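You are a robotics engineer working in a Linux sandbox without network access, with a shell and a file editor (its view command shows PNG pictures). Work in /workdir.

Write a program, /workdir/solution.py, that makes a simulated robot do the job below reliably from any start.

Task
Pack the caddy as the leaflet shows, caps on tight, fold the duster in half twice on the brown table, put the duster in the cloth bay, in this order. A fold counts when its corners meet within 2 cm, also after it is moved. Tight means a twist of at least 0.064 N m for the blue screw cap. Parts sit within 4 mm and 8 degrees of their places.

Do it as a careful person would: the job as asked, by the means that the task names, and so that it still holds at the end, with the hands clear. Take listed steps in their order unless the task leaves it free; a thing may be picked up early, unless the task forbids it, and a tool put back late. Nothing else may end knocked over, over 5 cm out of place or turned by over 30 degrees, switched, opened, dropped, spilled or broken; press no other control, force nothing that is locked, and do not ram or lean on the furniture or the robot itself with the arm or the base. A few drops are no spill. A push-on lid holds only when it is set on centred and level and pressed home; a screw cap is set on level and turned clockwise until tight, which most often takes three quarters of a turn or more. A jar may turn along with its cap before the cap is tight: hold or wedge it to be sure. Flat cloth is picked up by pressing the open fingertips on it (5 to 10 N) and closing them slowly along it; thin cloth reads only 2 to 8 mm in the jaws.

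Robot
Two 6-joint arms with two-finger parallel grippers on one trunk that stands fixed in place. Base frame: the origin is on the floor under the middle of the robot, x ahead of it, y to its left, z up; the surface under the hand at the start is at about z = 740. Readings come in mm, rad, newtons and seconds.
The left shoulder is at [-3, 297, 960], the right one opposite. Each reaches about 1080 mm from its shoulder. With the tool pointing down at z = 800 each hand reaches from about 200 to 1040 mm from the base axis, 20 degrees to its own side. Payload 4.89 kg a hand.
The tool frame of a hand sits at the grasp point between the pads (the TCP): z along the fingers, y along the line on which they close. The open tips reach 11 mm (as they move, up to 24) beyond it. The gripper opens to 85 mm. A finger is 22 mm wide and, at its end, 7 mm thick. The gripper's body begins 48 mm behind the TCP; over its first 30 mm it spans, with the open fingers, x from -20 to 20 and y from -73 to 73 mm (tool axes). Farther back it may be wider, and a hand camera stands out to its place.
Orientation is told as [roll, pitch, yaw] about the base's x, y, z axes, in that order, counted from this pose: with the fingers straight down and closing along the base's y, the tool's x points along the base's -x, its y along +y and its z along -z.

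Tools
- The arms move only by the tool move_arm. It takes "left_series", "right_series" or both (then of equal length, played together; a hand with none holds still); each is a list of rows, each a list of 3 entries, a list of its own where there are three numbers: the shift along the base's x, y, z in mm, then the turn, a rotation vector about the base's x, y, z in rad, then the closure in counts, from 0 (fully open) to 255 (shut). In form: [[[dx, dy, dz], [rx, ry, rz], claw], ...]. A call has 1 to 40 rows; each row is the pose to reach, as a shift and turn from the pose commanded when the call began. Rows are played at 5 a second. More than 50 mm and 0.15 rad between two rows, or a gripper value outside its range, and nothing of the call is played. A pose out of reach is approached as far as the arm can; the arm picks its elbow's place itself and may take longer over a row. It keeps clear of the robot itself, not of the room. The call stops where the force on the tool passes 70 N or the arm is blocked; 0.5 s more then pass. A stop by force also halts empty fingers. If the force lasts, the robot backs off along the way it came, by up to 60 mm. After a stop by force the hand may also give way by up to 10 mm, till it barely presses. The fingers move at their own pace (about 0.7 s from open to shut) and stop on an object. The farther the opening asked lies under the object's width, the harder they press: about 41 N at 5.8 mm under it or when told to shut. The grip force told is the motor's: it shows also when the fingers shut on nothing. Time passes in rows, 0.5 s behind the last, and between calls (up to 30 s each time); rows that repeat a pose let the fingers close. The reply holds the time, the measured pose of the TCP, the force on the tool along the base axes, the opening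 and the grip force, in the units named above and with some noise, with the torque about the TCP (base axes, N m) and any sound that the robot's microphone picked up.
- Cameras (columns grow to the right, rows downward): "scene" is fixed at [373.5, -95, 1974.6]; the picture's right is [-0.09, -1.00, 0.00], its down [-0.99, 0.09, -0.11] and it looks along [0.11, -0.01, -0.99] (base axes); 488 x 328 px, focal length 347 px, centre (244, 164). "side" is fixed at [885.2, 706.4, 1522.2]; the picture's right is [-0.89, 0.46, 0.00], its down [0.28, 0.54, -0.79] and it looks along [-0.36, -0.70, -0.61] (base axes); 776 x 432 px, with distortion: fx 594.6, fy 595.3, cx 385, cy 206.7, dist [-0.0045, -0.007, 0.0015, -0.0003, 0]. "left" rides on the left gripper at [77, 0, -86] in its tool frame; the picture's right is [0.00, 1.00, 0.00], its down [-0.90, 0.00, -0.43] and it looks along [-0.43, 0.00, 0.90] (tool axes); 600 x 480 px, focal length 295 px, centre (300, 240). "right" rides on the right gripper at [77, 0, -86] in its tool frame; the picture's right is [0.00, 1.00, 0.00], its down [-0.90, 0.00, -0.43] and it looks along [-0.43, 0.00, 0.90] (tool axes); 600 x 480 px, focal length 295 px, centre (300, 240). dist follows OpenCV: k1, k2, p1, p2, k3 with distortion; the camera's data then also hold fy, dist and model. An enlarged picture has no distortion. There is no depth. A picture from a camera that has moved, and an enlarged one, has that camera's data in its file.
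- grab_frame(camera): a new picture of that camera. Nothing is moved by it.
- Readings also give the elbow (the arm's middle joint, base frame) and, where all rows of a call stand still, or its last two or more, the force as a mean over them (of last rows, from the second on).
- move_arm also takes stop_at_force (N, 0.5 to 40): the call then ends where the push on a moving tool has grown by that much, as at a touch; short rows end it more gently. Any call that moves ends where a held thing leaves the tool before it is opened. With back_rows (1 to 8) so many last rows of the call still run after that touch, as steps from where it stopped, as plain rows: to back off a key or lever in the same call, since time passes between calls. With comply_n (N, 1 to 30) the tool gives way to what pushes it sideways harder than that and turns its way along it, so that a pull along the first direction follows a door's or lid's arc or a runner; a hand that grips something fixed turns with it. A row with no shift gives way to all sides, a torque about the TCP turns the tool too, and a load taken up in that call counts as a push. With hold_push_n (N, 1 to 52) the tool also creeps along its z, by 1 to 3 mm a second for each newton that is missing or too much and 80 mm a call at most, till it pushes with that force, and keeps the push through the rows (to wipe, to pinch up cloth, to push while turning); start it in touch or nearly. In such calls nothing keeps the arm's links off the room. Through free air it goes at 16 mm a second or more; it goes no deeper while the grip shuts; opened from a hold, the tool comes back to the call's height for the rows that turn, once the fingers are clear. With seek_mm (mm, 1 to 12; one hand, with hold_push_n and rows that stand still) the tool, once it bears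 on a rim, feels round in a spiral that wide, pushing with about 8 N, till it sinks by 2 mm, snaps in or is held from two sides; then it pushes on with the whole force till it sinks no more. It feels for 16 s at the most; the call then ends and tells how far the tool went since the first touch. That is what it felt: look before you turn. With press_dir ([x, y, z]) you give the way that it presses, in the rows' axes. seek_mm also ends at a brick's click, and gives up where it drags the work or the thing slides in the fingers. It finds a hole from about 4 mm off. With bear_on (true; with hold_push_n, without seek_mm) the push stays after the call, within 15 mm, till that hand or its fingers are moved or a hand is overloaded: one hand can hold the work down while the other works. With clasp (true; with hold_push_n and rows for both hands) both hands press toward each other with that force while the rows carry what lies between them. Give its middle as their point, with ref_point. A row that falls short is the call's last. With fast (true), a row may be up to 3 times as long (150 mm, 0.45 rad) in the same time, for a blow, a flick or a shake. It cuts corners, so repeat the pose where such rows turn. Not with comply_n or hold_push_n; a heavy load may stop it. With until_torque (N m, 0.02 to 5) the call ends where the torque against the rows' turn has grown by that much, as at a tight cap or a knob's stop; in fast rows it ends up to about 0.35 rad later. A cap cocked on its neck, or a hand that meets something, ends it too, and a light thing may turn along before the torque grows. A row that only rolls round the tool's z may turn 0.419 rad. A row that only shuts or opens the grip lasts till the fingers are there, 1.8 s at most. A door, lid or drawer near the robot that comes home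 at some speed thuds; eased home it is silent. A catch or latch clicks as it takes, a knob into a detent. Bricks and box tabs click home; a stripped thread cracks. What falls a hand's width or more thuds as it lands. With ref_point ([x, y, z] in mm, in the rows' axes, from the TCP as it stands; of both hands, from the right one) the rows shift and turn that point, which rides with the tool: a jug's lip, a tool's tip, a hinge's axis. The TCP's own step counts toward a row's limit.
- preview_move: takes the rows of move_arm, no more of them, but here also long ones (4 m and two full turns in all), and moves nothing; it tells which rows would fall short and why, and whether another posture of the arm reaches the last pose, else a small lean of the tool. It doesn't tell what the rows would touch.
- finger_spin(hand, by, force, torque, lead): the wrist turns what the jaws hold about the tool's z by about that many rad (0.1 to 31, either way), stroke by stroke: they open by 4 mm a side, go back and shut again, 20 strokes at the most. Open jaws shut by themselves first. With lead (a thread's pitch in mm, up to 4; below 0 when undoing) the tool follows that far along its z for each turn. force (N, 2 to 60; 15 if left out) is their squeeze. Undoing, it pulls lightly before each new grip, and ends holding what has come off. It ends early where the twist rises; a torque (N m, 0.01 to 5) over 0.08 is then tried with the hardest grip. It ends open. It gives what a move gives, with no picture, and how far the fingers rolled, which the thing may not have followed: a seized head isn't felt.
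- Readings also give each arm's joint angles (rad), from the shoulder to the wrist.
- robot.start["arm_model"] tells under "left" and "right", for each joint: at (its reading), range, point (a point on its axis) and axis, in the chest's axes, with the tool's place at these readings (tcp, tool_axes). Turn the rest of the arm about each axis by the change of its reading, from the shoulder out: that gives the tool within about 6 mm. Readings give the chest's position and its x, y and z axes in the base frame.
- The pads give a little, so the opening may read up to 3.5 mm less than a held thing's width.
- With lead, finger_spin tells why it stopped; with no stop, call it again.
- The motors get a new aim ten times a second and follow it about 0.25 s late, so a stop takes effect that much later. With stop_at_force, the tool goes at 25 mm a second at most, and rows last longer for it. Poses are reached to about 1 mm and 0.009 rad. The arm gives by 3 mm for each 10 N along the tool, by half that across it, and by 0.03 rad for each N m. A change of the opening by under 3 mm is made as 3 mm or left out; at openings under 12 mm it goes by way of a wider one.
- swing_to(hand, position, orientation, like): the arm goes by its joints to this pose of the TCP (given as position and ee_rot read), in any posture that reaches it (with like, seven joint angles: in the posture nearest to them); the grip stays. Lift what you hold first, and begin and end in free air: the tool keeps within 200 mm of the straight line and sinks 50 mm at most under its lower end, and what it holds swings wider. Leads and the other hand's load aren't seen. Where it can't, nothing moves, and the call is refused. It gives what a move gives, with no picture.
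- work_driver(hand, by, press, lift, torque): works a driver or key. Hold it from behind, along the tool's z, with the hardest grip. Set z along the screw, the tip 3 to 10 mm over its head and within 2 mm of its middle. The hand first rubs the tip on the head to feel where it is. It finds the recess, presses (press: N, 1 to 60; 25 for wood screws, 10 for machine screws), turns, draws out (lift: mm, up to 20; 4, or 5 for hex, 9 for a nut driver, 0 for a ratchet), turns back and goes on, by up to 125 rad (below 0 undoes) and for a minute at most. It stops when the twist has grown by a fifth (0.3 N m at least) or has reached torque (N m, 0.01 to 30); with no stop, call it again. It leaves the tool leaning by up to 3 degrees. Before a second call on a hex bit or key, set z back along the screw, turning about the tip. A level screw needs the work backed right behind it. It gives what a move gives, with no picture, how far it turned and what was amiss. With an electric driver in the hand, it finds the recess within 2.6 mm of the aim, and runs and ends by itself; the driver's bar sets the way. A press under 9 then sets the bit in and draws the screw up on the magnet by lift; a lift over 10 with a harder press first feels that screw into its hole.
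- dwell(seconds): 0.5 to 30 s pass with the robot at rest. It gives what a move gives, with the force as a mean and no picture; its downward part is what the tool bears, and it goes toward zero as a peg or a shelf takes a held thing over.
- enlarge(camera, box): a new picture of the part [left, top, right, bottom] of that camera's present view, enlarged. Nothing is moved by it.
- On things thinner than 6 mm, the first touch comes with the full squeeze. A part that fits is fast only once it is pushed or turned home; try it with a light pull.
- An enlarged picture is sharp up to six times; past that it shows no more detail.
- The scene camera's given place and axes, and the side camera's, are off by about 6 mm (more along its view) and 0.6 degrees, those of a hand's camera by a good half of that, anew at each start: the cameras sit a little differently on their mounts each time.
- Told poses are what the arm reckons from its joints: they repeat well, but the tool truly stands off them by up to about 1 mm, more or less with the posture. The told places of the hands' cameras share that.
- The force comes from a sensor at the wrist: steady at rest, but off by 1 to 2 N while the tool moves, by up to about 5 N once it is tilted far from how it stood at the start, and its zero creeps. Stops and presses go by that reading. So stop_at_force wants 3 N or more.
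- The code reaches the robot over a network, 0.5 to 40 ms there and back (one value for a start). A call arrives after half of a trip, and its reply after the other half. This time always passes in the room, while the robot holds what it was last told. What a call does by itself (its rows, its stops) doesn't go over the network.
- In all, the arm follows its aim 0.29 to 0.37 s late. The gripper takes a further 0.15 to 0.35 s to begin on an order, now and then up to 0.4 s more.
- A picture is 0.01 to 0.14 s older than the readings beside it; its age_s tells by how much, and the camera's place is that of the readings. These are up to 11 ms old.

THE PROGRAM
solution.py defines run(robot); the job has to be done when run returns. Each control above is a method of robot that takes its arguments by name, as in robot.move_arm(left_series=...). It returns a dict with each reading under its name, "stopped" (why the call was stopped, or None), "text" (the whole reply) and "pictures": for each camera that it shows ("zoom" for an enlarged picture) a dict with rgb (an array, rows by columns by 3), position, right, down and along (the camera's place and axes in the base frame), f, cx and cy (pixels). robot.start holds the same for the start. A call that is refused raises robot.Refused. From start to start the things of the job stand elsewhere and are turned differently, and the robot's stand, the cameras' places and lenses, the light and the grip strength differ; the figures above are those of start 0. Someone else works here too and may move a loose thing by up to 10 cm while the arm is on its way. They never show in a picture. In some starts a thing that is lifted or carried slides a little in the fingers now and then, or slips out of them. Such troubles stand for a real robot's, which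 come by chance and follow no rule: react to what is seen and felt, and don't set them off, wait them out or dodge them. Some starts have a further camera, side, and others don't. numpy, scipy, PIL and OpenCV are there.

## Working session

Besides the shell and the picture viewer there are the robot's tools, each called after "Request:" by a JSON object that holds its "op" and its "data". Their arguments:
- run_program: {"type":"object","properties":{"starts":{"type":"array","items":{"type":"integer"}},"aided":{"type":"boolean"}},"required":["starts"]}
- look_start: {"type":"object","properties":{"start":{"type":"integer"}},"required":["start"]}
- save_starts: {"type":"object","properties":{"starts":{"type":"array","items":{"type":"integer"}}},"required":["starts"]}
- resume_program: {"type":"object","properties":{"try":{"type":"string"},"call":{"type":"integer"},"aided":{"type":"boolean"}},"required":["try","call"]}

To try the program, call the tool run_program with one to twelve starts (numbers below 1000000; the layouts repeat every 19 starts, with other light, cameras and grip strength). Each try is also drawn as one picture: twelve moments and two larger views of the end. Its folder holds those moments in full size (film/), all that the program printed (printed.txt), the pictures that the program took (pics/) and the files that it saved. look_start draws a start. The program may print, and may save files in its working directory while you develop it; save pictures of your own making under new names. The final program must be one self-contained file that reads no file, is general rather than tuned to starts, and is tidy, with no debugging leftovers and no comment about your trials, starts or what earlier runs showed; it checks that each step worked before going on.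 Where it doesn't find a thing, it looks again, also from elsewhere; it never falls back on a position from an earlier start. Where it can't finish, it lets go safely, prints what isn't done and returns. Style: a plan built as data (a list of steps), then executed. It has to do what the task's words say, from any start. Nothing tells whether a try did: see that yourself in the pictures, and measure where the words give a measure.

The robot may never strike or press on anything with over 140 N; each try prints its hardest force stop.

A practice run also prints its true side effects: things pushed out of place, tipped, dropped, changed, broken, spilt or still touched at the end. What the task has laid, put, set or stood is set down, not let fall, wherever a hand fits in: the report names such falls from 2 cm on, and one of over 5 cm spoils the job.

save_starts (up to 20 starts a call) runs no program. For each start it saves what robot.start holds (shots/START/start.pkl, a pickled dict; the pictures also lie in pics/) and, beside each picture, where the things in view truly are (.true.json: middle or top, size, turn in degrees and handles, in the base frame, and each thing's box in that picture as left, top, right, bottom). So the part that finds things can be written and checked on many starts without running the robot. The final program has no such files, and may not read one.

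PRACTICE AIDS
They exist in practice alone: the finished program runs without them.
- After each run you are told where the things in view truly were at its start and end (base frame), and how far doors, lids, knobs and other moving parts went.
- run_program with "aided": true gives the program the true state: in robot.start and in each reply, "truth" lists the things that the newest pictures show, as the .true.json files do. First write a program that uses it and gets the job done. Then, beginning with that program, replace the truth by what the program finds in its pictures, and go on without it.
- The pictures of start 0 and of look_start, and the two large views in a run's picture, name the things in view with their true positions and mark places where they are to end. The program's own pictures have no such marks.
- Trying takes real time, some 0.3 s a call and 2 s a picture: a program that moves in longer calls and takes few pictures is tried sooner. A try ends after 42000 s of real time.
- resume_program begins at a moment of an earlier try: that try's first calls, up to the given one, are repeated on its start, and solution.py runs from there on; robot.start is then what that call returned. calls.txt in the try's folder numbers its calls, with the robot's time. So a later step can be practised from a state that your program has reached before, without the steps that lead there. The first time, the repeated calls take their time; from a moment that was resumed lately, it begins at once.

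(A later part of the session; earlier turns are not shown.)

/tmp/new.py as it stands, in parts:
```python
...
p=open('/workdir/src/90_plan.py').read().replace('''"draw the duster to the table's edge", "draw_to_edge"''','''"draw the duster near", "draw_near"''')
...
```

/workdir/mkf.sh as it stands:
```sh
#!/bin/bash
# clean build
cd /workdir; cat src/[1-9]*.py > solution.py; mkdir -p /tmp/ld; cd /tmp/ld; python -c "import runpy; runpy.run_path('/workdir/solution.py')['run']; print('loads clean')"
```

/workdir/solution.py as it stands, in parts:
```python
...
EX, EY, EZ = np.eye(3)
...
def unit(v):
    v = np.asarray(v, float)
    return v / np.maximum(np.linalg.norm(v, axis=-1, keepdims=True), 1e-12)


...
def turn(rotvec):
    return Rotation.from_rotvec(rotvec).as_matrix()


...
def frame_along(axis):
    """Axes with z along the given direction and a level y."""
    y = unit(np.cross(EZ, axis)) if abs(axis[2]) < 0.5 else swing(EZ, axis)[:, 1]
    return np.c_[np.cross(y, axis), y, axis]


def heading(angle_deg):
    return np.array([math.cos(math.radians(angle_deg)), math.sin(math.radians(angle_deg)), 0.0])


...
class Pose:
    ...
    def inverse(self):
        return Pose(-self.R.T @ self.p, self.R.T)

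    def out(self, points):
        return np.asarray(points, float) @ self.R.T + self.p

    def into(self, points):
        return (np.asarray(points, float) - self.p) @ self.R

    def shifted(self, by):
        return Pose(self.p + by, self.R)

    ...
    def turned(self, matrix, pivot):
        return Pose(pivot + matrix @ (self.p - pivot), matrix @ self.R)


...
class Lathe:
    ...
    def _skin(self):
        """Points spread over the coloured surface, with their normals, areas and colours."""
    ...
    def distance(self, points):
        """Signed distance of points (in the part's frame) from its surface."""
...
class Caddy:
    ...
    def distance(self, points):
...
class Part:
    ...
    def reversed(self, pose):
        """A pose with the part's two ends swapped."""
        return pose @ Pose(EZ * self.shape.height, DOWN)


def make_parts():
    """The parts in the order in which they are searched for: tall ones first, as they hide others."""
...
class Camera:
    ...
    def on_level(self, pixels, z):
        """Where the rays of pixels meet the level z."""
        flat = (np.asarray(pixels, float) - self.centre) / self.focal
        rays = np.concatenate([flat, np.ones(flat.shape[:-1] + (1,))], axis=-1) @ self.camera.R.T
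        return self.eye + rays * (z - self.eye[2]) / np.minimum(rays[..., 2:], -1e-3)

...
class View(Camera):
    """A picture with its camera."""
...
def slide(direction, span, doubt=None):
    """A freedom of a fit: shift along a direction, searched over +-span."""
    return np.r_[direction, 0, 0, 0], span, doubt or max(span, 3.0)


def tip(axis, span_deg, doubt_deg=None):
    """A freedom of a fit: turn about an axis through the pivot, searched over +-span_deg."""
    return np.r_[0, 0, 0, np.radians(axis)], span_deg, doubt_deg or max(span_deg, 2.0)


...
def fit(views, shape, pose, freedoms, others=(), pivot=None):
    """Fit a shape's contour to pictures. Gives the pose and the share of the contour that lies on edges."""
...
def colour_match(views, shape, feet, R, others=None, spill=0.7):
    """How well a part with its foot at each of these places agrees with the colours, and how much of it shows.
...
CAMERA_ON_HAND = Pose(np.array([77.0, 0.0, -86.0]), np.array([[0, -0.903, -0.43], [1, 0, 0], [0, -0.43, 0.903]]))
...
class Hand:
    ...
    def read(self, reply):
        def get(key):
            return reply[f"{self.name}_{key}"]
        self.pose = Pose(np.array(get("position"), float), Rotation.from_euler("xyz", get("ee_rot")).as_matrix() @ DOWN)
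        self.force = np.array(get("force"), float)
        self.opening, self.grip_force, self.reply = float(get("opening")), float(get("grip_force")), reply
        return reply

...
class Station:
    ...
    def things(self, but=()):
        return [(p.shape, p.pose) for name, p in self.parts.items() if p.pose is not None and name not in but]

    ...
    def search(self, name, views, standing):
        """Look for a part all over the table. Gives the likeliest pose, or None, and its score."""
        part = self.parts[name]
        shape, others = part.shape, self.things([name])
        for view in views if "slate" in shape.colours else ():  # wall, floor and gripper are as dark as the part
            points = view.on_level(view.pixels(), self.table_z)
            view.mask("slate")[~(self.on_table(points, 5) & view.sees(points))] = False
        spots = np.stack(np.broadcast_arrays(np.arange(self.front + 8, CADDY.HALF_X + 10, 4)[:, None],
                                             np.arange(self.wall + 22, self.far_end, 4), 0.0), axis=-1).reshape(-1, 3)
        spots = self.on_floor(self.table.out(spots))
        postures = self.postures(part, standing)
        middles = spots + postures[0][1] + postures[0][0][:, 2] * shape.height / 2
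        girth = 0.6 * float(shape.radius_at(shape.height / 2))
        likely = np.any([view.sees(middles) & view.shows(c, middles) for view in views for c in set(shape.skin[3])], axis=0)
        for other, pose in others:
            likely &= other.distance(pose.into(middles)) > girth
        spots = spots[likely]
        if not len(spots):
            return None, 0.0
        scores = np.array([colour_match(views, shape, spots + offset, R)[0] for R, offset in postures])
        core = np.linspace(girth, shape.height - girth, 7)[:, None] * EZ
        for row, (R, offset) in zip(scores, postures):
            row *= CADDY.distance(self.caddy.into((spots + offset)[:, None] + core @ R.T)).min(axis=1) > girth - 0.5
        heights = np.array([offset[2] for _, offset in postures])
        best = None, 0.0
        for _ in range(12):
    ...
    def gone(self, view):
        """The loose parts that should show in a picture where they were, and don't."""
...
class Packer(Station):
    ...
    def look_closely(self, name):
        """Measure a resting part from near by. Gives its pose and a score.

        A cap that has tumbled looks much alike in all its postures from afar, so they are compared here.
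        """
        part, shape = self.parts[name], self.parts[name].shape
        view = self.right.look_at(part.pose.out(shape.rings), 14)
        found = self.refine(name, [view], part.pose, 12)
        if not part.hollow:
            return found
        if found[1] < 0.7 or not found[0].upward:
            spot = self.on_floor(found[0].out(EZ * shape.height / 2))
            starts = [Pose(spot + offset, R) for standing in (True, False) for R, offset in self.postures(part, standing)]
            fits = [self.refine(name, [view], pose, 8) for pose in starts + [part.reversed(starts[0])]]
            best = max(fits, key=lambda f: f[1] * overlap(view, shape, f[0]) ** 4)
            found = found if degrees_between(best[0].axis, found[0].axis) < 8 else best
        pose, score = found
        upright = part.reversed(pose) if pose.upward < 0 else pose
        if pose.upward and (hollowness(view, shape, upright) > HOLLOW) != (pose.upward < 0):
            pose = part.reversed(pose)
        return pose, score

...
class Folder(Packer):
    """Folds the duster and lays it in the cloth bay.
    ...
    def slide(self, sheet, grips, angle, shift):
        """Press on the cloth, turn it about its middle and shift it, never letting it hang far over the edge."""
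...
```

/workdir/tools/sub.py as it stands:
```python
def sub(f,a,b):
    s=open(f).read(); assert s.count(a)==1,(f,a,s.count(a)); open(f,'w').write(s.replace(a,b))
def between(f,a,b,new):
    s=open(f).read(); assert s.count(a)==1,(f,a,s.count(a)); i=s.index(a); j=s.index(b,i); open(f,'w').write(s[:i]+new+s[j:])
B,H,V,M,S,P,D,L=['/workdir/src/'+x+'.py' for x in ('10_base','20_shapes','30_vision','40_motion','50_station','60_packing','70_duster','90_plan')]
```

View /workdir/view/s116.png

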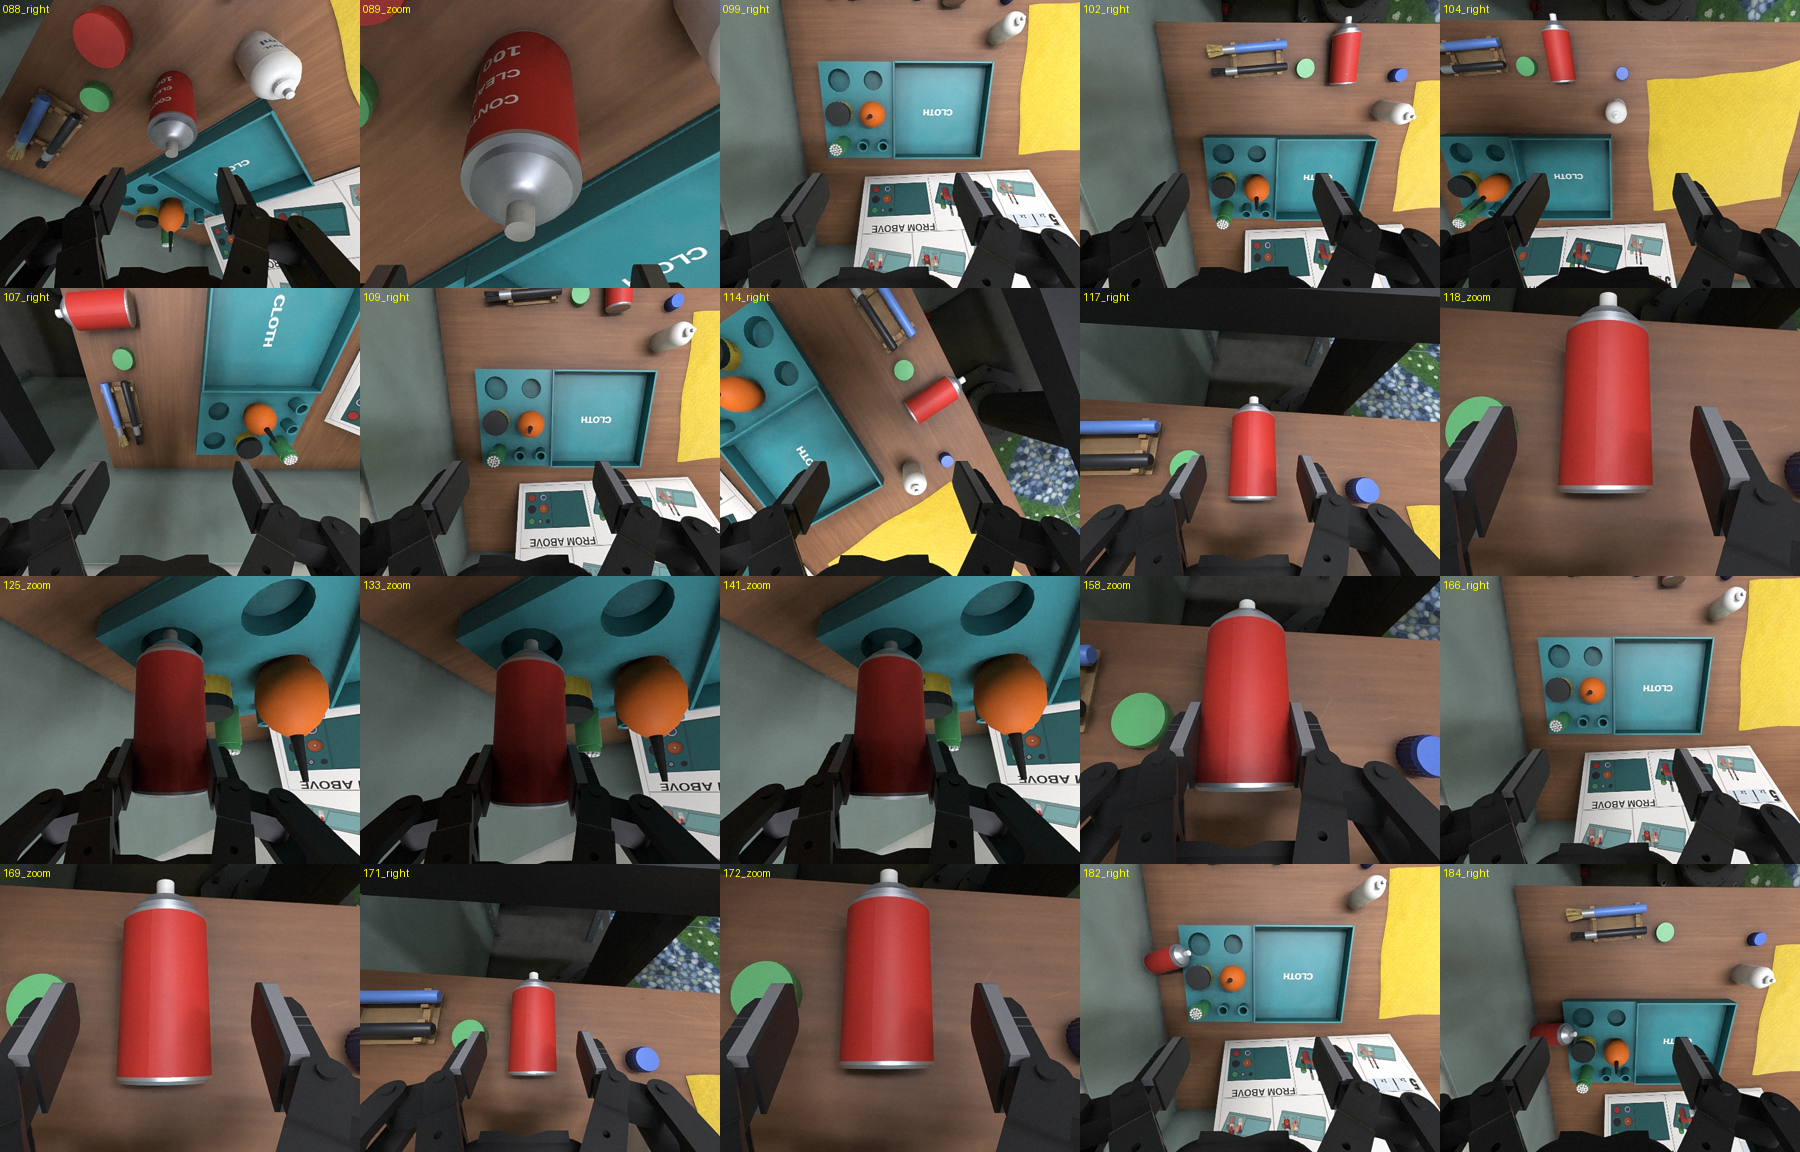

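```bash
cd /workdir; cat src/30_vision.py
```

```text
# -------------------------------------------------------------------------------------- vision

#          name: (hue range in degrees, saturation range, brightness range)
COLOURS = {
    "red": ((-25, 13), (0.36, 1.0), (0.10, 1.0)),
    "orange": ((12, 33), (0.68, 1.0), (0.12, 1.0)),
    "amber": ((26, 68), (0.55, 1.0), (0.08, 1.0)),
    "yellow": ((36, 70), (0.36, 1.0), (0.15, 1.0)),
    "green": ((85, 152), (0.20, 1.0), (0.08, 1.0)),
    "teal": ((162, 200), (0.25, 1.0), (0.08, 1.0)),
    "blue": ((204, 275), (0.20, 1.0), (0.08, 1.0)),
    "brown": ((10, 38), (0.22, 0.66), (0.12, 1.0)),
    "pale": ((-60, 300), (0.0, 0.40), (0.22, 1.0)),
    "grey": ((-60, 300), (0.0, 0.26), (0.30, 1.0)),
    "slate": ((-60, 300), (0.0, 0.34), (0.0, 0.64)),
    "black": ((-60, 300), (0.0, 0.62), (0.0, 0.55)),
}
MOUNT_ARM = 300.0  # a mount's turn is kept as the shift that it makes at this distance


class Camera:
    """A camera's place and lens; mount corrects its told place (shift and turn, own axes)."""

    def __init__(self, picture, told, mount, hand, opening):
        self.height, self.width = picture["rgb"].shape[:2]
        self.focal = np.array([picture["f"], picture.get("fy", picture["f"])], float)
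        self.centre = np.array([picture["cx"], picture["cy"]], float)
        self.told, self.hand, self.opening = told, hand, opening
        self.remount(mount)

    def remount(self, mount):
        self.camera = self.told @ Pose(mount[:3], turn(mount[3:] / MOUNT_ARM))
        self.eye = self.camera.p

    def project(self, points):
        local = self.camera.into(points)
        return self.centre + self.focal * local[..., :2] / np.maximum(local[..., 2:], 1.0)

    def on_level(self, pixels, z):
        """Where the rays of pixels meet the level z."""
        flat = (np.asarray(pixels, float) - self.centre) / self.focal
        rays = np.concatenate([flat, np.ones(flat.shape[:-1] + (1,))], axis=-1) @ self.camera.R.T
        return self.eye + rays * (z - self.eye[2]) / np.minimum(rays[..., 2:], -1e-3)

    def sees(self, points, others=()):
        """Which points are in the picture and hidden neither by the gripper nor by other things."""
        pixels = self.project(points)
        seen = ((pixels > 3) & (pixels < (self.width - 3, self.height - 3))).all(axis=-1)
        if self.hand is not None:
            eye, ends = self.hand.into(self.eye), self.hand.into(points)
            for low, high in gripper_boxes(self.opening):
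                with np.errstate(divide="ignore", invalid="ignore"):
                    a, b = (low - eye) / (ends - eye), (high - eye) / (ends - eye)
                enter, leave = np.minimum(a, b).max(axis=-1), np.maximum(a, b).min(axis=-1)
                seen &= ~((enter < leave) & (enter < 1) & (leave > 0))
        for shape, pose in others:
            seen &= ~shape.hides(pose.into(points), pose.into(self.eye), 1.0)
        return seen


class View(Camera):
    """A picture with its camera."""

    def __init__(self, picture, mount=np.zeros(6), hand=None, opening=None):
        axes = Rotation.from_matrix(np.array([picture["right"], picture["down"], picture["along"]], float).T).as_matrix()
        super().__init__(picture, Pose(np.array(picture["position"], float), axes), mount, hand, opening)
        self.rgb = np.ascontiguousarray(picture["rgb"], np.uint8)
        self.tones = cv2.GaussianBlur(np.sqrt(self.rgb.astype(np.float32) + 10), (0, 0), 1.0)
        self.hsv = cv2.cvtColor(cv2.GaussianBlur(self.rgb.astype(np.float32) / 255, (0, 0), 0.8), cv2.COLOR_RGB2HSV)
        self.masks = {}

    def mask(self, colour):
        if colour not in self.masks:
            values = ((self.hsv[..., 0] + 60) % 360 - 60, self.hsv[..., 1], self.hsv[..., 2])
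            self.masks[colour] = np.all([(v >= a) & (v <= b) for v, (a, b) in zip(values, COLOURS[colour])], axis=0)
            if colour == "black":  # only what is narrow, and darker than what lies on both sides of it
                size = int(self.focal[0] * 32 / max(self.eye[2] - TABLE_Z - 20, 110)) | 1
                self.masks[colour] &= values[2] < 0.75 * cv2.morphologyEx(values[2], cv2.MORPH_CLOSE, np.ones((size, size)))
        return self.masks[colour]

    def pixels(self):
        return np.stack(np.meshgrid(np.arange(self.width), np.arange(self.height)), axis=-1) + 0.5

    def shows(self, colour, points):
        u, v = np.moveaxis(self.project(points), -1, 0)
        return self.mask(colour)[np.clip(v, 0, self.height - 1).astype(int), np.clip(u, 0, self.width - 1).astype(int)]


def finger_reach(opening):
    """How far the fingertips stand beyond the TCP."""
    return math.sqrt(57.15 ** 2 - (opening / 2 - 5.5) ** 2) - 32.8


def gripper_boxes(opening):
    """Boxes in the tool frame that cover what the hand's camera sees of its own gripper."""
    h, t = opening / 2, finger_reach(opening)
    half = [((-12.5, h - 1, t - 42), (12.5, h + 14, t + 1.5)), ((-19, h - 3, -110), (19, h + 32, t - 37)),
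            ((-21, 0, -110), (21, 75, -51))]
    mirrored = [((low[0], -high[1], low[2]), (high[0], -low[1], high[2])) for low, high in half]
    return [(np.array(low, float), np.array(high, float)) for low, high in half + mirrored]


class Edges:
    """The edge strength in a picture across a predicted contour, and how the contour moves with a pose."""
    STEP = 0.5

    def __init__(self, view, points, tangents, twists, pivot, reach_px):
        self.pixels = view.project(points)
        along = unit(view.project(points + 0.1 * tangents) - self.pixels)
        self.normals = np.c_[along[:, 1], -along[:, 0]]
        moved = points + 0.01 * (twists[:, None, :3] + np.cross(twists[:, None, 3:], points - pivot))
        self.gain = ((view.project(moved) - self.pixels) * self.normals).sum(axis=-1).T / 0.01
        offsets = np.arange(-math.ceil(reach_px) - 2, math.ceil(reach_px) + 2.01, self.STEP)
        tones = 0
        for side in (-1.5, 0.0, 1.5):
            at = (self.pixels + side * along - 0.5)[:, None] + offsets[:, None] * self.normals[:, None]
            tones = tones + cv2.remap(view.tones, at.astype(np.float32), None, cv2.INTER_LINEAR,
                                      borderMode=cv2.BORDER_REPLICATE) / 3
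        self.strength = np.linalg.norm(tones[:, 2:] - tones[:, :-2], axis=2)
        self.offsets = offsets[1:-1]

    def votes(self, moves):
        """For each trial move of the pose, how much of the contour then lies on edges."""
        index = np.rint((moves @ self.gain.T - self.offsets[0]) / self.STEP).astype(int)
        wide = cv2.dilate(np.minimum(self.strength, 0.7).astype(np.float32), np.ones((1, 5), np.uint8))
        return wide[np.arange(len(wide)), np.clip(index, 0, len(self.offsets) - 1)].sum(axis=1)

    def nearest(self, reach_px):
        """Offset in pixels of the likeliest edge at each point, and whether there is one."""
        s, rows = self.strength, np.arange(len(self.strength))
        peaks = np.where((s[:, 1:-1] >= s[:, :-2]) & (s[:, 1:-1] >= s[:, 2:]), s[:, 1:-1], 0)
        i = np.argmax(peaks * np.exp(-0.5 * (self.offsets[1:-1] / reach_px * 1.3) ** 2), axis=1) + 1
        a, b, c = s[rows, i - 1], s[rows, i], s[rows, i + 1]
        fraction = np.clip(0.5 * (a - c) / np.minimum(a - 2 * b + c, -1e-6), -1, 1)
        return self.offsets[i] + self.STEP * fraction, peaks[rows, i - 1] > 0.14


def robust_step(gain, offsets, scale_px, prior_weight, prior_offset):
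    """Least squares that gives little weight to stray edges."""
    step = np.zeros(gain.shape[1])
    for scale in (3 * scale_px, 2 * scale_px, scale_px, scale_px, scale_px):
        weight = 1 / (1 + ((offsets - gain @ step) / scale) ** 2) ** 2
        normal = (gain.T * weight) @ gain + np.diag(prior_weight)
        step = np.linalg.solve(normal, (gain.T * weight) @ offsets - prior_weight * prior_offset)
    return step


def slide(direction, span, doubt=None):
    """A freedom of a fit: shift along a direction, searched over +-span."""
    return np.r_[direction, 0, 0, 0], span, doubt or max(span, 3.0)


def tip(axis, span_deg, doubt_deg=None):
    """A freedom of a fit: turn about an axis through the pivot, searched over +-span_deg."""
    return np.r_[0, 0, 0, np.radians(axis)], span_deg, doubt_deg or max(span_deg, 2.0)


def visible_contour(view, shape, pose, others):
    points, tangents = shape.contour(pose.into(view.eye))
    points, tangents = pose.out(points), tangents @ pose.R.T
    seen = view.sees(points, others)
    return points[seen], tangents[seen]


def fit(views, shape, pose, freedoms, others=(), pivot=None):
    """Fit a shape's contour to pictures. Gives the pose and the share of the contour that lies on edges."""
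    twists, spans, doubts = (np.array(column, float) for column in zip(*freedoms))
    pivot_local = np.zeros(3) if pivot is None else pose.into(pivot)
    total, quality = np.zeros(len(twists)), 0.0
    for reach_px in (None, None, 4.0, 2.5, 2.0):
        centre, edges = pose.out(pivot_local), []
        for view in views:
            points, tangents = visible_contour(view, shape, pose, others)
            if len(points) >= 8:
                px_per_mm = view.focal[0] / max(view.camera.into(centre)[2], 30.0)
                reach = reach_px or min(4 + 1.2 * norm(spans) * px_per_mm, 160)
                edges.append(Edges(view, points, tangents, twists, centre, reach))
        if not edges:
            return pose, 0.0
        gain = np.vstack([e.gain for e in edges])
        if reach_px is None:
            halves = np.minimum(spans * np.abs(gain).mean(axis=0) / 1.2, 24 if (spans > 0).sum() < 3 else 9)
            ticks = [np.linspace(-s, s, 2 * math.ceil(h) + 1) if h > 0 else [0.0] for s, h in zip(spans, halves)]
            moves = np.array(list(itertools.product(*ticks)))
            nearness = 1 - 0.03 * ((moves / np.maximum(spans, 1e-6)) ** 2).sum(axis=1)
            step = moves[np.argmax(sum(e.votes(moves) for e in edges) * nearness)]
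            spans = spans * 0.3
        else:
            offsets, found = (np.concatenate(column) for column in zip(*(e.nearest(reach_px) for e in edges)))
            step = robust_step(gain[found], offsets[found], reach_px / 2, 4 / doubts ** 2, total)
            quality = float(np.mean(found & (np.abs(offsets - gain @ step) < 1.5)))
            total += step
        twist = step @ twists
        pose = pose.turned(turn(twist[3:]), centre).shifted(twist[:3])
    return pose, quality


def colour_match(views, shape, feet, R, others=None, spill=0.7):
    """How well a part with its foot at each of these places agrees with the colours, and how much of it shows.

    Without others, the test is the quick one: fewer points, and only the part's middle has to be in sight.
    """
    points, normals, areas, colours = (column[::3] if others is None else column for column in shape.skin)
    points, normals = feet[:, None] + points @ R.T, normals @ R.T
    hit, seen, beyond, rim = np.zeros((4, *points.shape[:2]))
    whole = np.full(len(feet), 1e-6)
    for view in views:
        cosine = (unit(view.eye - points) * normals).sum(axis=-1)
        if others is None:
            in_sight = view.sees(points.mean(axis=1))[:, None]
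        else:
            in_sight = view.sees(points.reshape(-1, 3), others).reshape(cosine.shape)
        facing, grazing = np.maximum(cosine, 0) * areas, (np.abs(cosine) < 0.4) * in_sight
        seen += facing * in_sight
        rim += grazing
        whole = np.maximum(whole, facing.sum(axis=1))
        for colour in set(colours):
            band = colours == colour
            hit[:, band] += (facing * in_sight)[:, band] * view.shows(colour, points[:, band])
            beyond[:, band] += grazing[:, band] * view.shows(colour, points[:, band] + 9 * normals[band])
    # Each colour has to show for itself, however small its band, and has to end at the part's outline.
    bands = [(hit[:, colours == c].sum(axis=1), seen[:, colours == c].sum(axis=1) + 1e-6) for c in set(colours)]
    score = np.exp(sum(np.log(0.04 + 0.96 * h / s) * np.sqrt(s) for h, s in bands) / sum(np.sqrt(s) for _, s in bands))
    return score * (1 - spill * (beyond.sum(axis=1) / (rim.sum(axis=1) + 1)) ** 2), seen.sum(axis=1) / whole


def overlap(view, shape, pose):
    """How well the outline of a convex part of one colour covers that colour in a picture, from 0 to 1."""
    rims = np.vstack([circle(EZ * z, r, 36)[0] for z, r in zip(shape.z, shape.r)])
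    hull = cv2.convexHull(view.project(pose.out(rims)).astype(np.int32))
    inside = cv2.fillConvexPoly(np.zeros((view.height, view.width), np.uint8), hull, 1)
    coloured = view.mask(shape.colours[0]) & (cv2.dilate(inside, np.ones((61, 61), np.uint8)) > 0)
    return (coloured & (inside > 0)).sum() / max((coloured | (inside > 0)).sum(), 1)


def hollowness(view, shape, pose):
    """How much darker the inside of a standing part's top looks than its rim."""
    rings = np.array([circle(EZ * shape.height, share * shape.radius, 24)[0] for share in (0.88, 0.68, 0.55)])
    pixels = (view.project(pose.out(rings)) - 0.5).astype(np.float32)
    rim, *inside = cv2.remap(np.ascontiguousarray(view.hsv[..., 2]), pixels, None, cv2.INTER_LINEAR)
    return 1 - float(np.percentile(np.mean(inside, axis=0) / (rim + 1e-3), 30))


def edge_matches(view, shape, pose):
    """Points of a fitted shape (own frame), the pixels of their edges, and the edges' normals."""
    points, tangents = visible_contour(view, shape, pose, ())
    edges = Edges(view, points, tangents, np.zeros((1, 6)), pose.p, 3)
    offsets, found = edges.nearest(2.5)
    pixels = edges.pixels + offsets[:, None] * edges.normals
    return pose.into(points)[found], pixels[found], edges.normals[found]


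def calibrate(matches, caddy, deck_z=None):
    """Solve for the camera's mount and the caddy's pose from the caddy's edges as matched in several views."""
    def caddy_at(x):
        return Pose(caddy.p + x[6:9], turn(EZ * x[9] / MOUNT_ARM) @ caddy.R)

    def residuals(x):
        pose, result = caddy_at(x), [0.3 * x[:6]]
        for view, points, pixels, normals in matches:
            view.remount(x[:6])
            result.append(((view.project(pose.out(points)) - pixels) * normals).sum(axis=1))
        if deck_z is not None:
            result.append(np.full(200, 3 * (pose.p[2] + CADDY.DECK_Z - deck_z)))
        return np.concatenate(result)

    x = least_squares(residuals, np.zeros(10)).x
    solution = least_squares(residuals, x, loss="soft_l1", f_scale=0.5)
    return solution.x[:6], caddy_at(solution.x), float(np.median(np.abs(solution.fun)))
```

```bash
cd /workdir; cat src/20_shapes.py; cat runs/070_start116/pics/118_zoom.json; ls tools dev | tr '\n' ' '
```

```text
# -------------------------------------------------------------------------------------- shapes

class Lathe:
    """A round part. Its outline lists (height, radius, colour of the band that begins there, sharp edge)."""

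    def __init__(self, *outline):
        rows = [(0.0, 0.0, outline[0][2], False), *outline, (outline[-1][0], 0.0, None, False)]
        self.z, self.r = (np.array([row[i] for row in rows], float) for i in (0, 1))
        self.colours, self.sharp = [row[2] for row in rows[:-1]], [row[3] for row in rows]
        self.dz, self.dr = np.diff(self.z), np.diff(self.r)
        self.height, self.radius = self.z[-1], self.r.max()
        self.skin = self._skin()
        heights = np.linspace(0, self.height, int(self.height / 8) + 2)
        self.rings = np.vstack([circle(EZ * z, self.radius_at(np.clip(z, 0.1, self.height - 0.1)), 10)[0] for z in heights])

    def _skin(self):
        """Points spread over the coloured surface, with their normals, areas and colours."""
        points, normals, areas, colours = [], [], [], []
        for i, colour in enumerate(self.colours):
            length = math.hypot(self.dz[i], self.dr[i])
            if colour is None or length < 2.5:
                continue
            rings = max(1, round(length / 11))
            for t in (np.arange(rings) + 0.5) / rings:
                radius = self.r[i] + t * self.dr[i]
                count = max(6, round(radius * 0.7))
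                ring, _ = circle(np.zeros(3), 1.0, count)
                points.append(ring * max(radius - 3, radius / 2) + EZ * (self.z[i] + t * self.dz[i]))
                normals.append((ring * self.dz[i] - EZ * self.dr[i]) / length)
                areas += [radius * length / rings / count] * count
                colours += [colour] * count
        return np.vstack(points), np.vstack(normals), np.array(areas), np.array(colours)

    def radius_at(self, z):
        return np.interp(z, self.z + np.arange(len(self.z)) * 1e-6, self.r, left=-1.0, right=-1.0)

    def distance(self, points):
        """Signed distance of points (in the part's frame) from its surface."""
        rho, z = np.hypot(points[..., 0], points[..., 1]), points[..., 2]
        result = np.maximum(rho - self.radius, np.maximum(-z, z - self.height))
        near = result < 60
        rho, z, nearest = rho[near], z[near], np.inf
        for z0, r0, dz, dr in zip(self.z, self.r, self.dz, self.dr):
            t = np.clip(((z - z0) * dz + (rho - r0) * dr) / (dz * dz + dr * dr), 0, 1)
            nearest = np.minimum(nearest, np.hypot(z - z0 - t * dz, rho - r0 - t * dr))
        result[near] = np.where(rho < self.radius_at(z), -nearest, nearest)
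        return result

    def hides(self, points, eye, margin):
        """Which points lie behind the part (grown by margin) as seen from eye."""
        ray = eye - points
        closest = ((EZ * self.height / 2 - points) * unit(ray)).sum(axis=1)
        span = math.hypot(self.height / 2, self.radius) + 2
        start, end = np.maximum(closest - span, 1.0), np.maximum(closest + span, 1.0)
        steps = start[:, None] + (end - start)[:, None] * np.linspace(0, 1, 48) ** 1.3
        probe = points[:, None] + unit(ray)[:, None] * steps[..., None]
        radius = self.radius_at(probe[..., 2])
        return ((radius > 0) & (np.hypot(probe[..., 0], probe[..., 1]) < radius + margin)).any(axis=1)

    def contour(self, eye):
        """Points and tangents of the edges that show from eye."""
        rho, azimuth = max(math.hypot(eye[0], eye[1]), 1e-6), math.atan2(eye[1], eye[0])
        curves = []
        for i in np.flatnonzero(self.dz > 2):
            cosine = (self.r[i] + self.dr[i] / self.dz[i] * (eye[2] - self.z[i])) / rho
            for sign in (-1, 1) if abs(cosine) < 1 else ():
                a = azimuth + sign * math.acos(cosine)
                ends = [(self.r[j] * math.cos(a), self.r[j] * math.sin(a), self.z[j]) for j in (i, i + 1)]
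                curves.append(line(*ends, max(2, int(self.dz[i] / 2))))
        for i in range(1, len(self.z) - 1):
            points, tangents = circle(EZ * self.z[i], self.r[i], int(np.clip(self.r[i] * 3, 20, 64)))
            outward = points[:, :2] @ eye[:2] / self.r[i] - self.r[i]
            below, above = (self.dz[j] * outward - self.dr[j] * (eye[2] - self.z[i]) > 0 for j in (i - 1, i))
            keep = (below | above) if self.sharp[i] else (below ^ above)
            curves.append((points[keep], tangents[keep]))
        points, tangents = stack(curves)
        keep = ~self.hides(points, eye, -0.4)
        return points[keep], tangents[keep]


class Squeezed:
    """A round part that the jaws have pressed to a share of its width along its y."""

    def __init__(self, shape, share):
        self.shape, self.scale = shape, np.array([1.0, share, 1.0])

    def contour(self, eye):
        points, tangents = self.shape.contour(eye / self.scale)
        return points * self.scale, tangents * self.scale


class Caddy:
    """The caddy in its own frame: origin on the table under its middle, y toward the cloth bay."""
    HALF_X, HALF_Y, DIVIDE_Y = 105.0, 180.0, -26.0
    BAY_Z, DECK_Z, RIM_Z, SOCKET_Z = 6.0, 24.0, 34.0, 52.0
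    WALL = 4.0
    BAY = np.array([0.0, 77.0, BAY_Z])
    #         name: (x, y, radius, height of the mouth, height of the floor)
    SEATS = {
        "far right": (68.0, -140.0, 16.6, DECK_Z, 6.0),
        "middle right": (0.0, -140.0, 25.6, DECK_Z, 6.0),
        "middle left": (0.0, -68.0, 19.6, DECK_Z, 6.0),
        "near right": (-68.0, -140.0, 23.1, DECK_Z, 6.0),
        "near left": (-68.0, -68.0, 19.6, DECK_Z, 6.0),
        "right socket": (70.0, -92.0, 7.5, SOCKET_Z, 6.0),
        "left socket": (70.0, -48.0, 7.5, SOCKET_Z, 6.0),
    }
    SOCKET_RADIUS = 11.5
    BARE_DECK = np.array([-34.0, -46.0, DECK_Z])  # a spot between the pockets
    TOP = np.array([(x, y, 24.0) for x in np.linspace(-97, 97, 11) for y in np.linspace(-172, 172, 17)])

    def contour(self, eye):
        x, y, d = self.HALF_X, self.HALF_Y, self.DIVIDE_Y
        curves = [circle(np.array([sx, sy, mouth]), r, int(2 * r + 12)) for sx, sy, r, mouth, _ in self.SEATS.values()]
        curves.append(line((-x, -y, self.DECK_Z), (x, -y, self.DECK_Z), 36))
        curves += [line((s, -y, self.DECK_Z), (s, d - 12, self.DECK_Z), 24) for s in (-x, x)]
        points, tangents = stack(curves)
        keep = ~self.hides(points + EZ, eye, 0.5) | (points[:, 2] > self.RIM_Z)
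        return points[keep], tangents[keep]

    def hides(self, points, eye, margin):
        ray = unit(eye - points)
        probe = points[:, None] + ray[:, None] * np.arange(1.0, 70.0, 2.0)[:, None]
        return (self.distance(probe) < margin).any(axis=1)

    def floor(self, points):
        """Height of what lies under points: the table, the deck or the floor of the bay."""
        inside = (np.abs(points[..., 0]) < self.HALF_X) & (np.abs(points[..., 1]) < self.HALF_Y)
        return inside * np.where(points[..., 1] < self.DIVIDE_Y, self.DECK_Z, self.BAY_Z)

    def distance(self, points):
        x, y, d, t = self.HALF_X, self.HALF_Y, self.DIVIDE_Y, self.WALL
        boxes = [((-x, -y, 0), (x, d, self.DECK_Z)), ((-x, d, 0), (x, y, self.BAY_Z)),
                 ((-x, d, 0), (x, d + t, self.RIM_Z)), ((-x, y - t, 0), (x, y, self.RIM_Z)),
                 ((-x, d, 0), (t - x, y, self.RIM_Z)), ((x - t, d, 0), (x, y, self.RIM_Z))]
        nearest = np.min([box_distance(points, *box) for box in boxes], axis=0)
        for sx, sy, _, mouth, _ in self.SEATS.values():
            if mouth > self.DECK_Z:
                side = np.hypot(points[..., 0] - sx, points[..., 1] - sy) - self.SOCKET_RADIUS
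                nearest = np.minimum(nearest, np.maximum(side, points[..., 2] - mouth))
        return nearest


CADDY = Caddy()


@dataclass
class Part:
    """A loose part: its shape, how it is gripped, and where it is now (pose of its foot, if known)."""
    shape: Lathe
    grip_at: float        # height on the part at which the pads bear
    toe: float            # the fingers stay this far above its foot
    squeeze: float        # the jaws are told to close this far under its width
    give: float = 2.0     # the opening may read this far under its width
    stands: bool = True   # how it waits on the table: standing or lying
    hollow: bool = False  # it is open at its foot, and has much the same outline either way up
    pose: Pose = None
    packed: bool = False  # it stands in the caddy, or sits on something that does

    @property
    def width(self):
        return 2 * float(self.shape.radius_at(self.grip_at))

    @property
    def release(self):
        """The opening at which the jaws can rise past all of it."""
        return 2 * self.shape.radius + 7

    def reversed(self, pose):
        """A pose with the part's two ends swapped."""
        return pose @ Pose(EZ * self.shape.height, DOWN)


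def make_parts():
    """The parts in the order in which they are searched for: tall ones first, as they hide others."""
    def brush(handle, bristles, spread):
        return Lathe((0, 5.8, handle, 0), (1.7, 7, handle, 0), (92, 7, "grey", 1), (114, 7, bristles, 1),
                     (140, spread, None, 0))

    can = Lathe((0, 20.5, "red", 0), (2.5, 22.5, "red", 0), (82, 22.5, None, 1), (84, 21.5, "grey", 0),
                (84, 19.6, "grey", 0), (88, 19.2, "grey", 1), (94, 12.8, "grey", 0), (98, 5, None, 0), (106, 5, "grey", 1))
    blower = Lathe((0, 18.3, "orange", 0), (1, 19, "orange", 0), (20, 19, "orange", 0), (33, 24.8, "orange", 0),
                   (45.5, 27, "orange", 0), (58, 25, "orange", 0), (70, 17, "orange", 0), (78.5, 6.5, None, 0),
                   (78.5, 4.5, None, 1), (112, 1.8, None, 0))
    tube = Lathe((0, 15.3, "green", 0), (0.7, 16, "green", 0), (66, 16, None, 1), (66, 13.8, "green", 0),
                 (74, 13.8, None, 1), (74, 12, None, 0), (77, 12, "grey", 0))
    jar = Lathe((0, 23.7, "amber", 0), (1.3, 25, "amber", 0), (36.5, 25.1, None, 1), (48, 25, "slate", 1))
    bottle = Lathe((0, 18, "pale", 0), (1, 19, "pale", 0), (60, 19, "grey", 1), (64, 18.7, "grey", 0), (71, 14.7, "grey", 0),
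                   (75.5, 7.3, "grey", 0), (82, 7.3, "grey", 0), (85, 3, None, 0), (89.5, 3, None, 0))
    return {
        "spray can": Part(can, 64, 30, 8),
        "dust blower": Part(blower, 46, 26, 12, give=13),
        "swab tube": Part(tube, 48, 26, 8),
        "polish jar": Part(jar, 37, 22, 8),
        "dropper bottle": Part(bottle, 46, 26, 8, give=5),
        "red cap": Part(Lathe((0, 22, "red", 0), (28.5, 22, "red", 0), (31, 21, "red", 1)), 18, 4, 8, give=6, hollow=True),
        "green cap": Part(Lathe((0, 17, "green", 0), (14, 17, "green", 0), (16, 16.2, "green", 1)), 10, 2.5, 8, hollow=True),
        "blue brush": Part(brush("blue", None, 10.5), 68, 52, 8, stands=False),
        "black brush": Part(brush("black", "black", 7.7), 68, 52, 8, stands=False),
        "blue cap": Part(Lathe((0, 12.2, "blue", 0), (17.5, 12.3, "blue", 0), (21, 11, "blue", 1)), 12, 3, 8, hollow=True),
    }

{"position": [392.5, -265.9, 938.1], "right": [-0.0722, 0.9974, 0.0016], "down": [0.94, 0.0686, -0.3343], "along": [-0.3335, -0.0227, -0.9425], "f": 571.2, "cx": 300.0, "cy": 121.9, "age_s": 0.026}dev: c1.py c2.py cl.py clean_063.py clean_070.py cloth.py colstat.py d0.py d0b.py d1.py d2.py d3.py d4.py d5.py d6.py d7.py d8.py d9.py e1.py e2.py e3.py e4.py e5.py e6.py f2.py f3.py f4.py f5.py f6.py full.py g1.py g2.py g3.py g4.py g5.py g6.py g7.py g8.py geo.py h1.py h2.py h3.py h4.py h5.py h6.py h7.py holdset.py hooks.py hx.py k1.py k2.py k3.py lib.py m0.npy mini.py o1.py o2.py o3.py o4.py o5.py o6.py o7.py o8.py o9.py old70.py old70b.py old70c.py old70d.py p1.py p2.py pin.py pk.py prof.py prof2.py prof3.py prof4.py r1.py r2.py r3.py resume.py s1.py t1.py t10.py t11.py t2.py t3.py t4.py t5.py t6.py t7.py t8.py t9.py tr.py trd.py two.py v.py v2.py v3.py v4.py v5.py variant vv.py where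  tools: cap.py cl.sh ed.py f2.sh f4.sh f5.py f6.py lg.sh mont.py sub.py truth.py unused.py 
```

```bash
cd /workdir; cat dev/lib.py | head -40; cat > dev/x1.py <<'E'
import runpy,json,sys,numpy as np
from PIL import Image
g=runpy.run_path('/workdir/solution.py'); globals().update({k:v for k,v in g.items() if not k.startswith('__')})
def load(run,n,opening=85.):
    f=f'/workdir/runs/{run}/pics/{n}'; p=json.load(open(f+'.json')); p['rgb']=np.array(Image.open(f+'.png').convert('RGB'))
    v=View(p); return View(p,np.zeros(6),v.told@CAMERA_ON_HAND.inverse(),opening)
parts=make_parts(); can=parts['spray can']; sh=can.shape
def refine(views,pose,span):
    pose,q=fit(views,sh,pose,[slide(EX,span),slide(EY,span),tip(EZ,min(span,6))],(),pivot=pose.out(EZ*sh.height/2))
    c,s=colour_match(views,sh,pose.p[None],pose.R,[]); return pose,q,c[0],s[0]
z=load('070_start116','118_zoom',65)
mid=z.on_level([310,190],762.5); print(mid)
ax=unit(z.on_level([312,30],762.5)-z.on_level([310,330],762.5)); print(ax)
true=refine([z],Pose(mid-ax*53,frame_along(ax)),12); print(true[0].p,true[0].axis,true[1:])
for sh_ in (0,10,20,24):
    rev=refine([z],can.reversed(true[0]).shifted(-ax*sh_),12); print('rev',sh_,rev[0].p,rev[1:])
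for names in (['102_right','104_right'],['102_right','104_right','107_right'],['104_right','107_right','109_right'],['107_right','109_right','112_right'],['109_right','112_right','114_right']):
    vs=[load('070_start116',n) for n in names]
    print(names,np.round(refine(vs,true[0],7)[1:],2),np.round(refine(vs,rev[0],7)[1:],2))
E
python dev/x1.py
```

```text
import sys,pickle,time,glob; sys.path.insert(0,'/workdir/tools'); from truth import truth; from mont import mont
exec(''.join(open(f).read() for f in sorted(glob.glob('/workdir/src/[1-8]*.py'))))
np.set_printoptions(precision=2,suppress=True,linewidth=170)
TN={'dropper bottle':'dropper bottle','spray can':'red spray can','dust blower':'dust blower','polish jar':'polish jar','swab tube':'swab tube','blue cap':'blue screw cap','red cap':'red snap cap','green cap':'green push cap','blue brush':'soft dusting brush','black brush':'stiff flux brush'}
class Obj: pass
def station(s):
    r=Obj(); r.start=pickle.load(open(f'/workdir/shots/{s%19}/start.pkl','rb')); return Station(r)
def mkview(d,mount=None):
    p=dict(d); p['rgb']=cv2.imdecode(d['rgb'],1)
    v=View(p,np.zeros(6) if mount is None else mount,d['hand'] and Pose(*d['hand']),d['w'])
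    if mount is None: v.camera=Pose(*d['cam']); v.eye=v.camera.p
    v.call=d['call']; return v
def views(run,mount=None):
    return {k:mkview(d,mount) for k,d in pickle.load(open(f'/workdir/runs/{run}/views.pkl','rb')).items()}
def load(run,tag='state'):
    st=station(int(run.split('start')[1])); d=pickle.load(open(f'/workdir/runs/{run}/{tag}.pkl','rb'))
    st.caddy=Pose(*d['caddy']); st.table=Pose(*d.get('table',d['caddy'])); st.wall=d['wall']; st.right.mount=d['mount']
    for n,(po,pk) in d['parts'].items():
        if n in st.parts: st.parts[n].pose=po and Pose(*po); st.parts[n].packed=pk
    return st
def draw(v,items,scale=1.0):
    im=cv2.resize(v.rgb,None,fx=scale,fy=scale,interpolation=cv2.INTER_CUBIC); im=(255*(im/255.)**.75).astype(np.uint8)
    for sh,po in items:
        for u in v.project(visible_contour(v,sh,po,())[0])*scale: cv2.circle(im,(int(u[0]),int(u[1])),1,(0,255,255),-1)
    return im
def load2(run,tag='state'):
    s=int(run.split('start')[1]); r=Obj(); r.start=pickle.load(open(f'/workdir/runs/{run}/start.pkl','rb')); st=Folder(r)
    d=pickle.load(open(f'/workdir/runs/{run}/{tag}.pkl','rb'))
    st.caddy=Pose(*d['caddy']); st.table=Pose(*d['table']); st.wall=d['wall']; st.front=d['front']; st.far_end=d['far_end']; st.right.mount=d['mount']
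    for n,(po,pk) in d['parts'].items(): st.parts[n].pose=po and Pose(*po); st.parts[n].packed=pk
    return st
def state_at(run,n): return [f for f in sorted(glob.glob(f'/workdir/runs/{run}/state_*.pkl')) if int(f[-7:-4])<=n][-1].split('/')[-1][:-4]
[ 352.68789936 -265.36851457  762.5       ]
[-0.99824014 -0.05930109  0.        ]
[ 397.2621894  -272.19538246  762.5       ] [-0.99744962 -0.07137411  0.        ] (0.7533632286995515, np.float64(0.971236042992721), np.float64(1.0))
rev 0 [ 290.28969171 -279.73013774  762.5       ] (0.3915343915343915, np.float64(0.3340872364235468), np.float64(0.9920923805304601))
rev 10 [ 311.94907158 -278.27473024  762.5       ] (0.7347826086956522, np.float64(0.43995226215693545), np.float64(1.0))
rev 20 [ 311.94277616 -278.28014683  762.5       ] (0.7217391304347827, np.float64(0.439943208583523), np.float64(1.0))
rev 24 [ 311.94190897 -278.29096171  762.5       ] (0.717391304347826, np.float64(0.4399355819000343), np.float64(1.0))
['102_right', '104_right'] [0.74 0.97 1.99] [0.66 0.77 2.  ]
['102_right', '104_right', '107_right'] [0.59 0.83 2.97] [0.54 0.64 2.96]
['104_right', '107_right', '109_right'] [0.58 0.74 2.34] [0.49 0.57 2.28]
['107_right', '109_right', '112_right'] [0.61 0.74 2.34] [0.51 0.58 2.26]
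['109_right', '112_right', '114_right'] [0.69 0.85 2.33] [0.57 0.59 2.35]
```

```bash
cd /workdir; python - <<'E'
exec(open('/workdir/tools/sub.py').read())
sub(S,'''        shape, others = part.shape, self.things([name])
        for view in views if''','''        shape, others = part.shape, self.things([name, *(other for view in views for other in self.gone(view))])
        for view in views if''')
sub(S,'''        for other, pose in others:
            likely &= other.distance(pose.into(middles)) > girth
''','''        for other, pose in others:
            if other.height > shape.height / 2:  # it may have pushed a smaller thing away, and cover that one's place
                likely &= other.distance(pose.into(middles)) > girth
''')
sub(H,'''        self.skin = self._skin()
''','''        self.skin = self._skin()
        self.bulk = np.average(self.skin[0], axis=0, weights=self.skin[2])  # the middle of what shows of it
''')
sub(P,'''        A cap that has tumbled looks much alike in all its postures from afar, so they are compared here.
''','''        From afar, a lying part looks much alike either way round, and a cap in all its postures, so they are compared here.
''')
sub(P,'''        if not part.hollow:
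            return found
''','''        if not part.hollow:
            if found[0].upward:
                return found
            other_way = self.refine(name, [view], found[0].turned(turn(EZ * math.pi), found[0].out(shape.bulk)), 12)
            return other_way if other_way[1] > 1.25 * found[1] else found
''')
E
./mkf.sh
cat > dev/x2.py <<'E'
import runpy,json,sys,pickle,numpy as np
from PIL import Image
g=runpy.run_path(sys.argv[1]); globals().update({k:v for k,v in g.items() if not k.startswith('__')})
np.set_printoptions(precision=2,suppress=True)
def load(run,n,opening=85.):
    f=f'/workdir/runs/{run}/pics/{n}'; p=json.load(open(f+'.json')); p['rgb']=np.array(Image.open(f+'.png').convert('RGB'))
    v=View(p); return View(p,np.zeros(6),v.told@CAMERA_ON_HAND.inverse(),opening)
class O: pass
r=O(); r.start=pickle.load(open('/workdir/shots/2/start.pkl','rb')); st=Folder(r)
st.caddy=st.table=Pose(np.array([609.,-360,740])); st.wall=-257; st.front=-315
P=lambda x,y,z=740:Pose(np.array([x,y,z],float))
for n,p in {'dropper bottle':P(447,-169),'red cap':P(341,-270),'green cap':P(370,-337),'blue cap':P(382,-158),'dust blower':P(609,-428,746),'polish jar':P(609,-500,746),'swab tube':P(677,-499,746)}.items():
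    st.parts[n].pose=p; st.parts[n].packed=p.p[2]>741
for names in (['102_right','104_right'],['102_right','104_right','107_right'],['104_right','107_right','109_right'],['109_right','112_right','114_right']):
    vs=[load('070_start116',n) for n in names]; po,s=st.search('spray can',vs,False); print(names,po and (po.p,po.axis),round(s,2))
z=load('070_start116','118_zoom',65); st.right.look_at=lambda *a:z
for start in (Pose(np.array([311.9,-278.3,762.5]),frame_along(heading(4))),Pose(np.array([397.3,-272.2,762.5]),frame_along(heading(184)))):
    st.parts['spray can'].pose=start; po,s=st.look_closely('spray can'); print('close',start.axis,'->',po.p,po.axis,round(s,2))
print({n:p.shape.bulk for n,p in st.parts.items() if hasattr(p.shape,'bulk')})
E
echo OLD; python dev/x2.py dev/clean_070.py; echo NEW; python dev/x2.py solution.py
```

```text
loads clean
OLD
['102_right', '104_right'] (array([ 318.78, -267.82,  762.5 ]), array([ 0.7 , -0.72,  0.  ])) 0.15
['102_right', '104_right', '107_right'] (array([ 341.66, -238.48,  762.5 ]), array([ 0.45, -0.89,  0.  ])) 0.1
['104_right', '107_right', '109_right'] (array([ 363.28, -231.33,  762.5 ]), array([ 0.16, -0.99,  0.  ])) 0.09
['109_right', '112_right', '114_right'] (array([ 315.39, -280.9 ,  762.5 ]), array([1.  , 0.08, 0.  ])) 0.3
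close [1.   0.07 0.  ] -> [ 311.95 -278.42  762.5 ] [1.   0.07 0.  ] 0.31
close [-1.   -0.07  0.  ] -> [ 398.26 -272.23  762.5 ] [-1.   -0.07  0.  ] 0.66
{}
NEW
['102_right', '104_right'] (array([ 399.4 , -273.85,  762.5 ]), array([-1.  , -0.06,  0.  ])) 0.73
['102_right', '104_right', '107_right'] (array([ 397.37, -273.96,  762.5 ]), array([-1.  , -0.06,  0.  ])) 0.5
['104_right', '107_right', '109_right'] (array([ 392.29, -274.05,  762.5 ]), array([-1.  , -0.07,  0.  ])) 0.43
['109_right', '112_right', '114_right'] (array([ 399.43, -274.62,  762.5 ]), array([-1.  , -0.07,  0.  ])) 0.58
close [1.   0.07 0.  ] -> [ 397.4  -272.27  762.5 ] [-1.   -0.07  0.  ] 0.7
close [-1.   -0.07  0.  ] -> [ 398.26 -272.23  762.5 ] [-1.   -0.07  0.  ] 0.66
{'spray can': array([-0.  , -0.  , 43.74]), 'dust blower': array([-0.  , -0.  , 37.33]), 'swab tube': array([-0.  ,  0.  , 35.79]), 'polish jar': array([-0.  ,  0.  , 21.47]), 'dropper bottle': array([-0.  , -0.  , 36.64]), 'red cap': array([-0.  ,  0.  , 15.25]), 'green cap': array([-0.  , -0.  ,  7.33]), 'blue brush': array([-0.  ,  0.  , 56.64]), 'black brush': array([-0. ,  0. , 70.2]), 'blue cap': array([-0.  ,  0.  , 10.15])}
```

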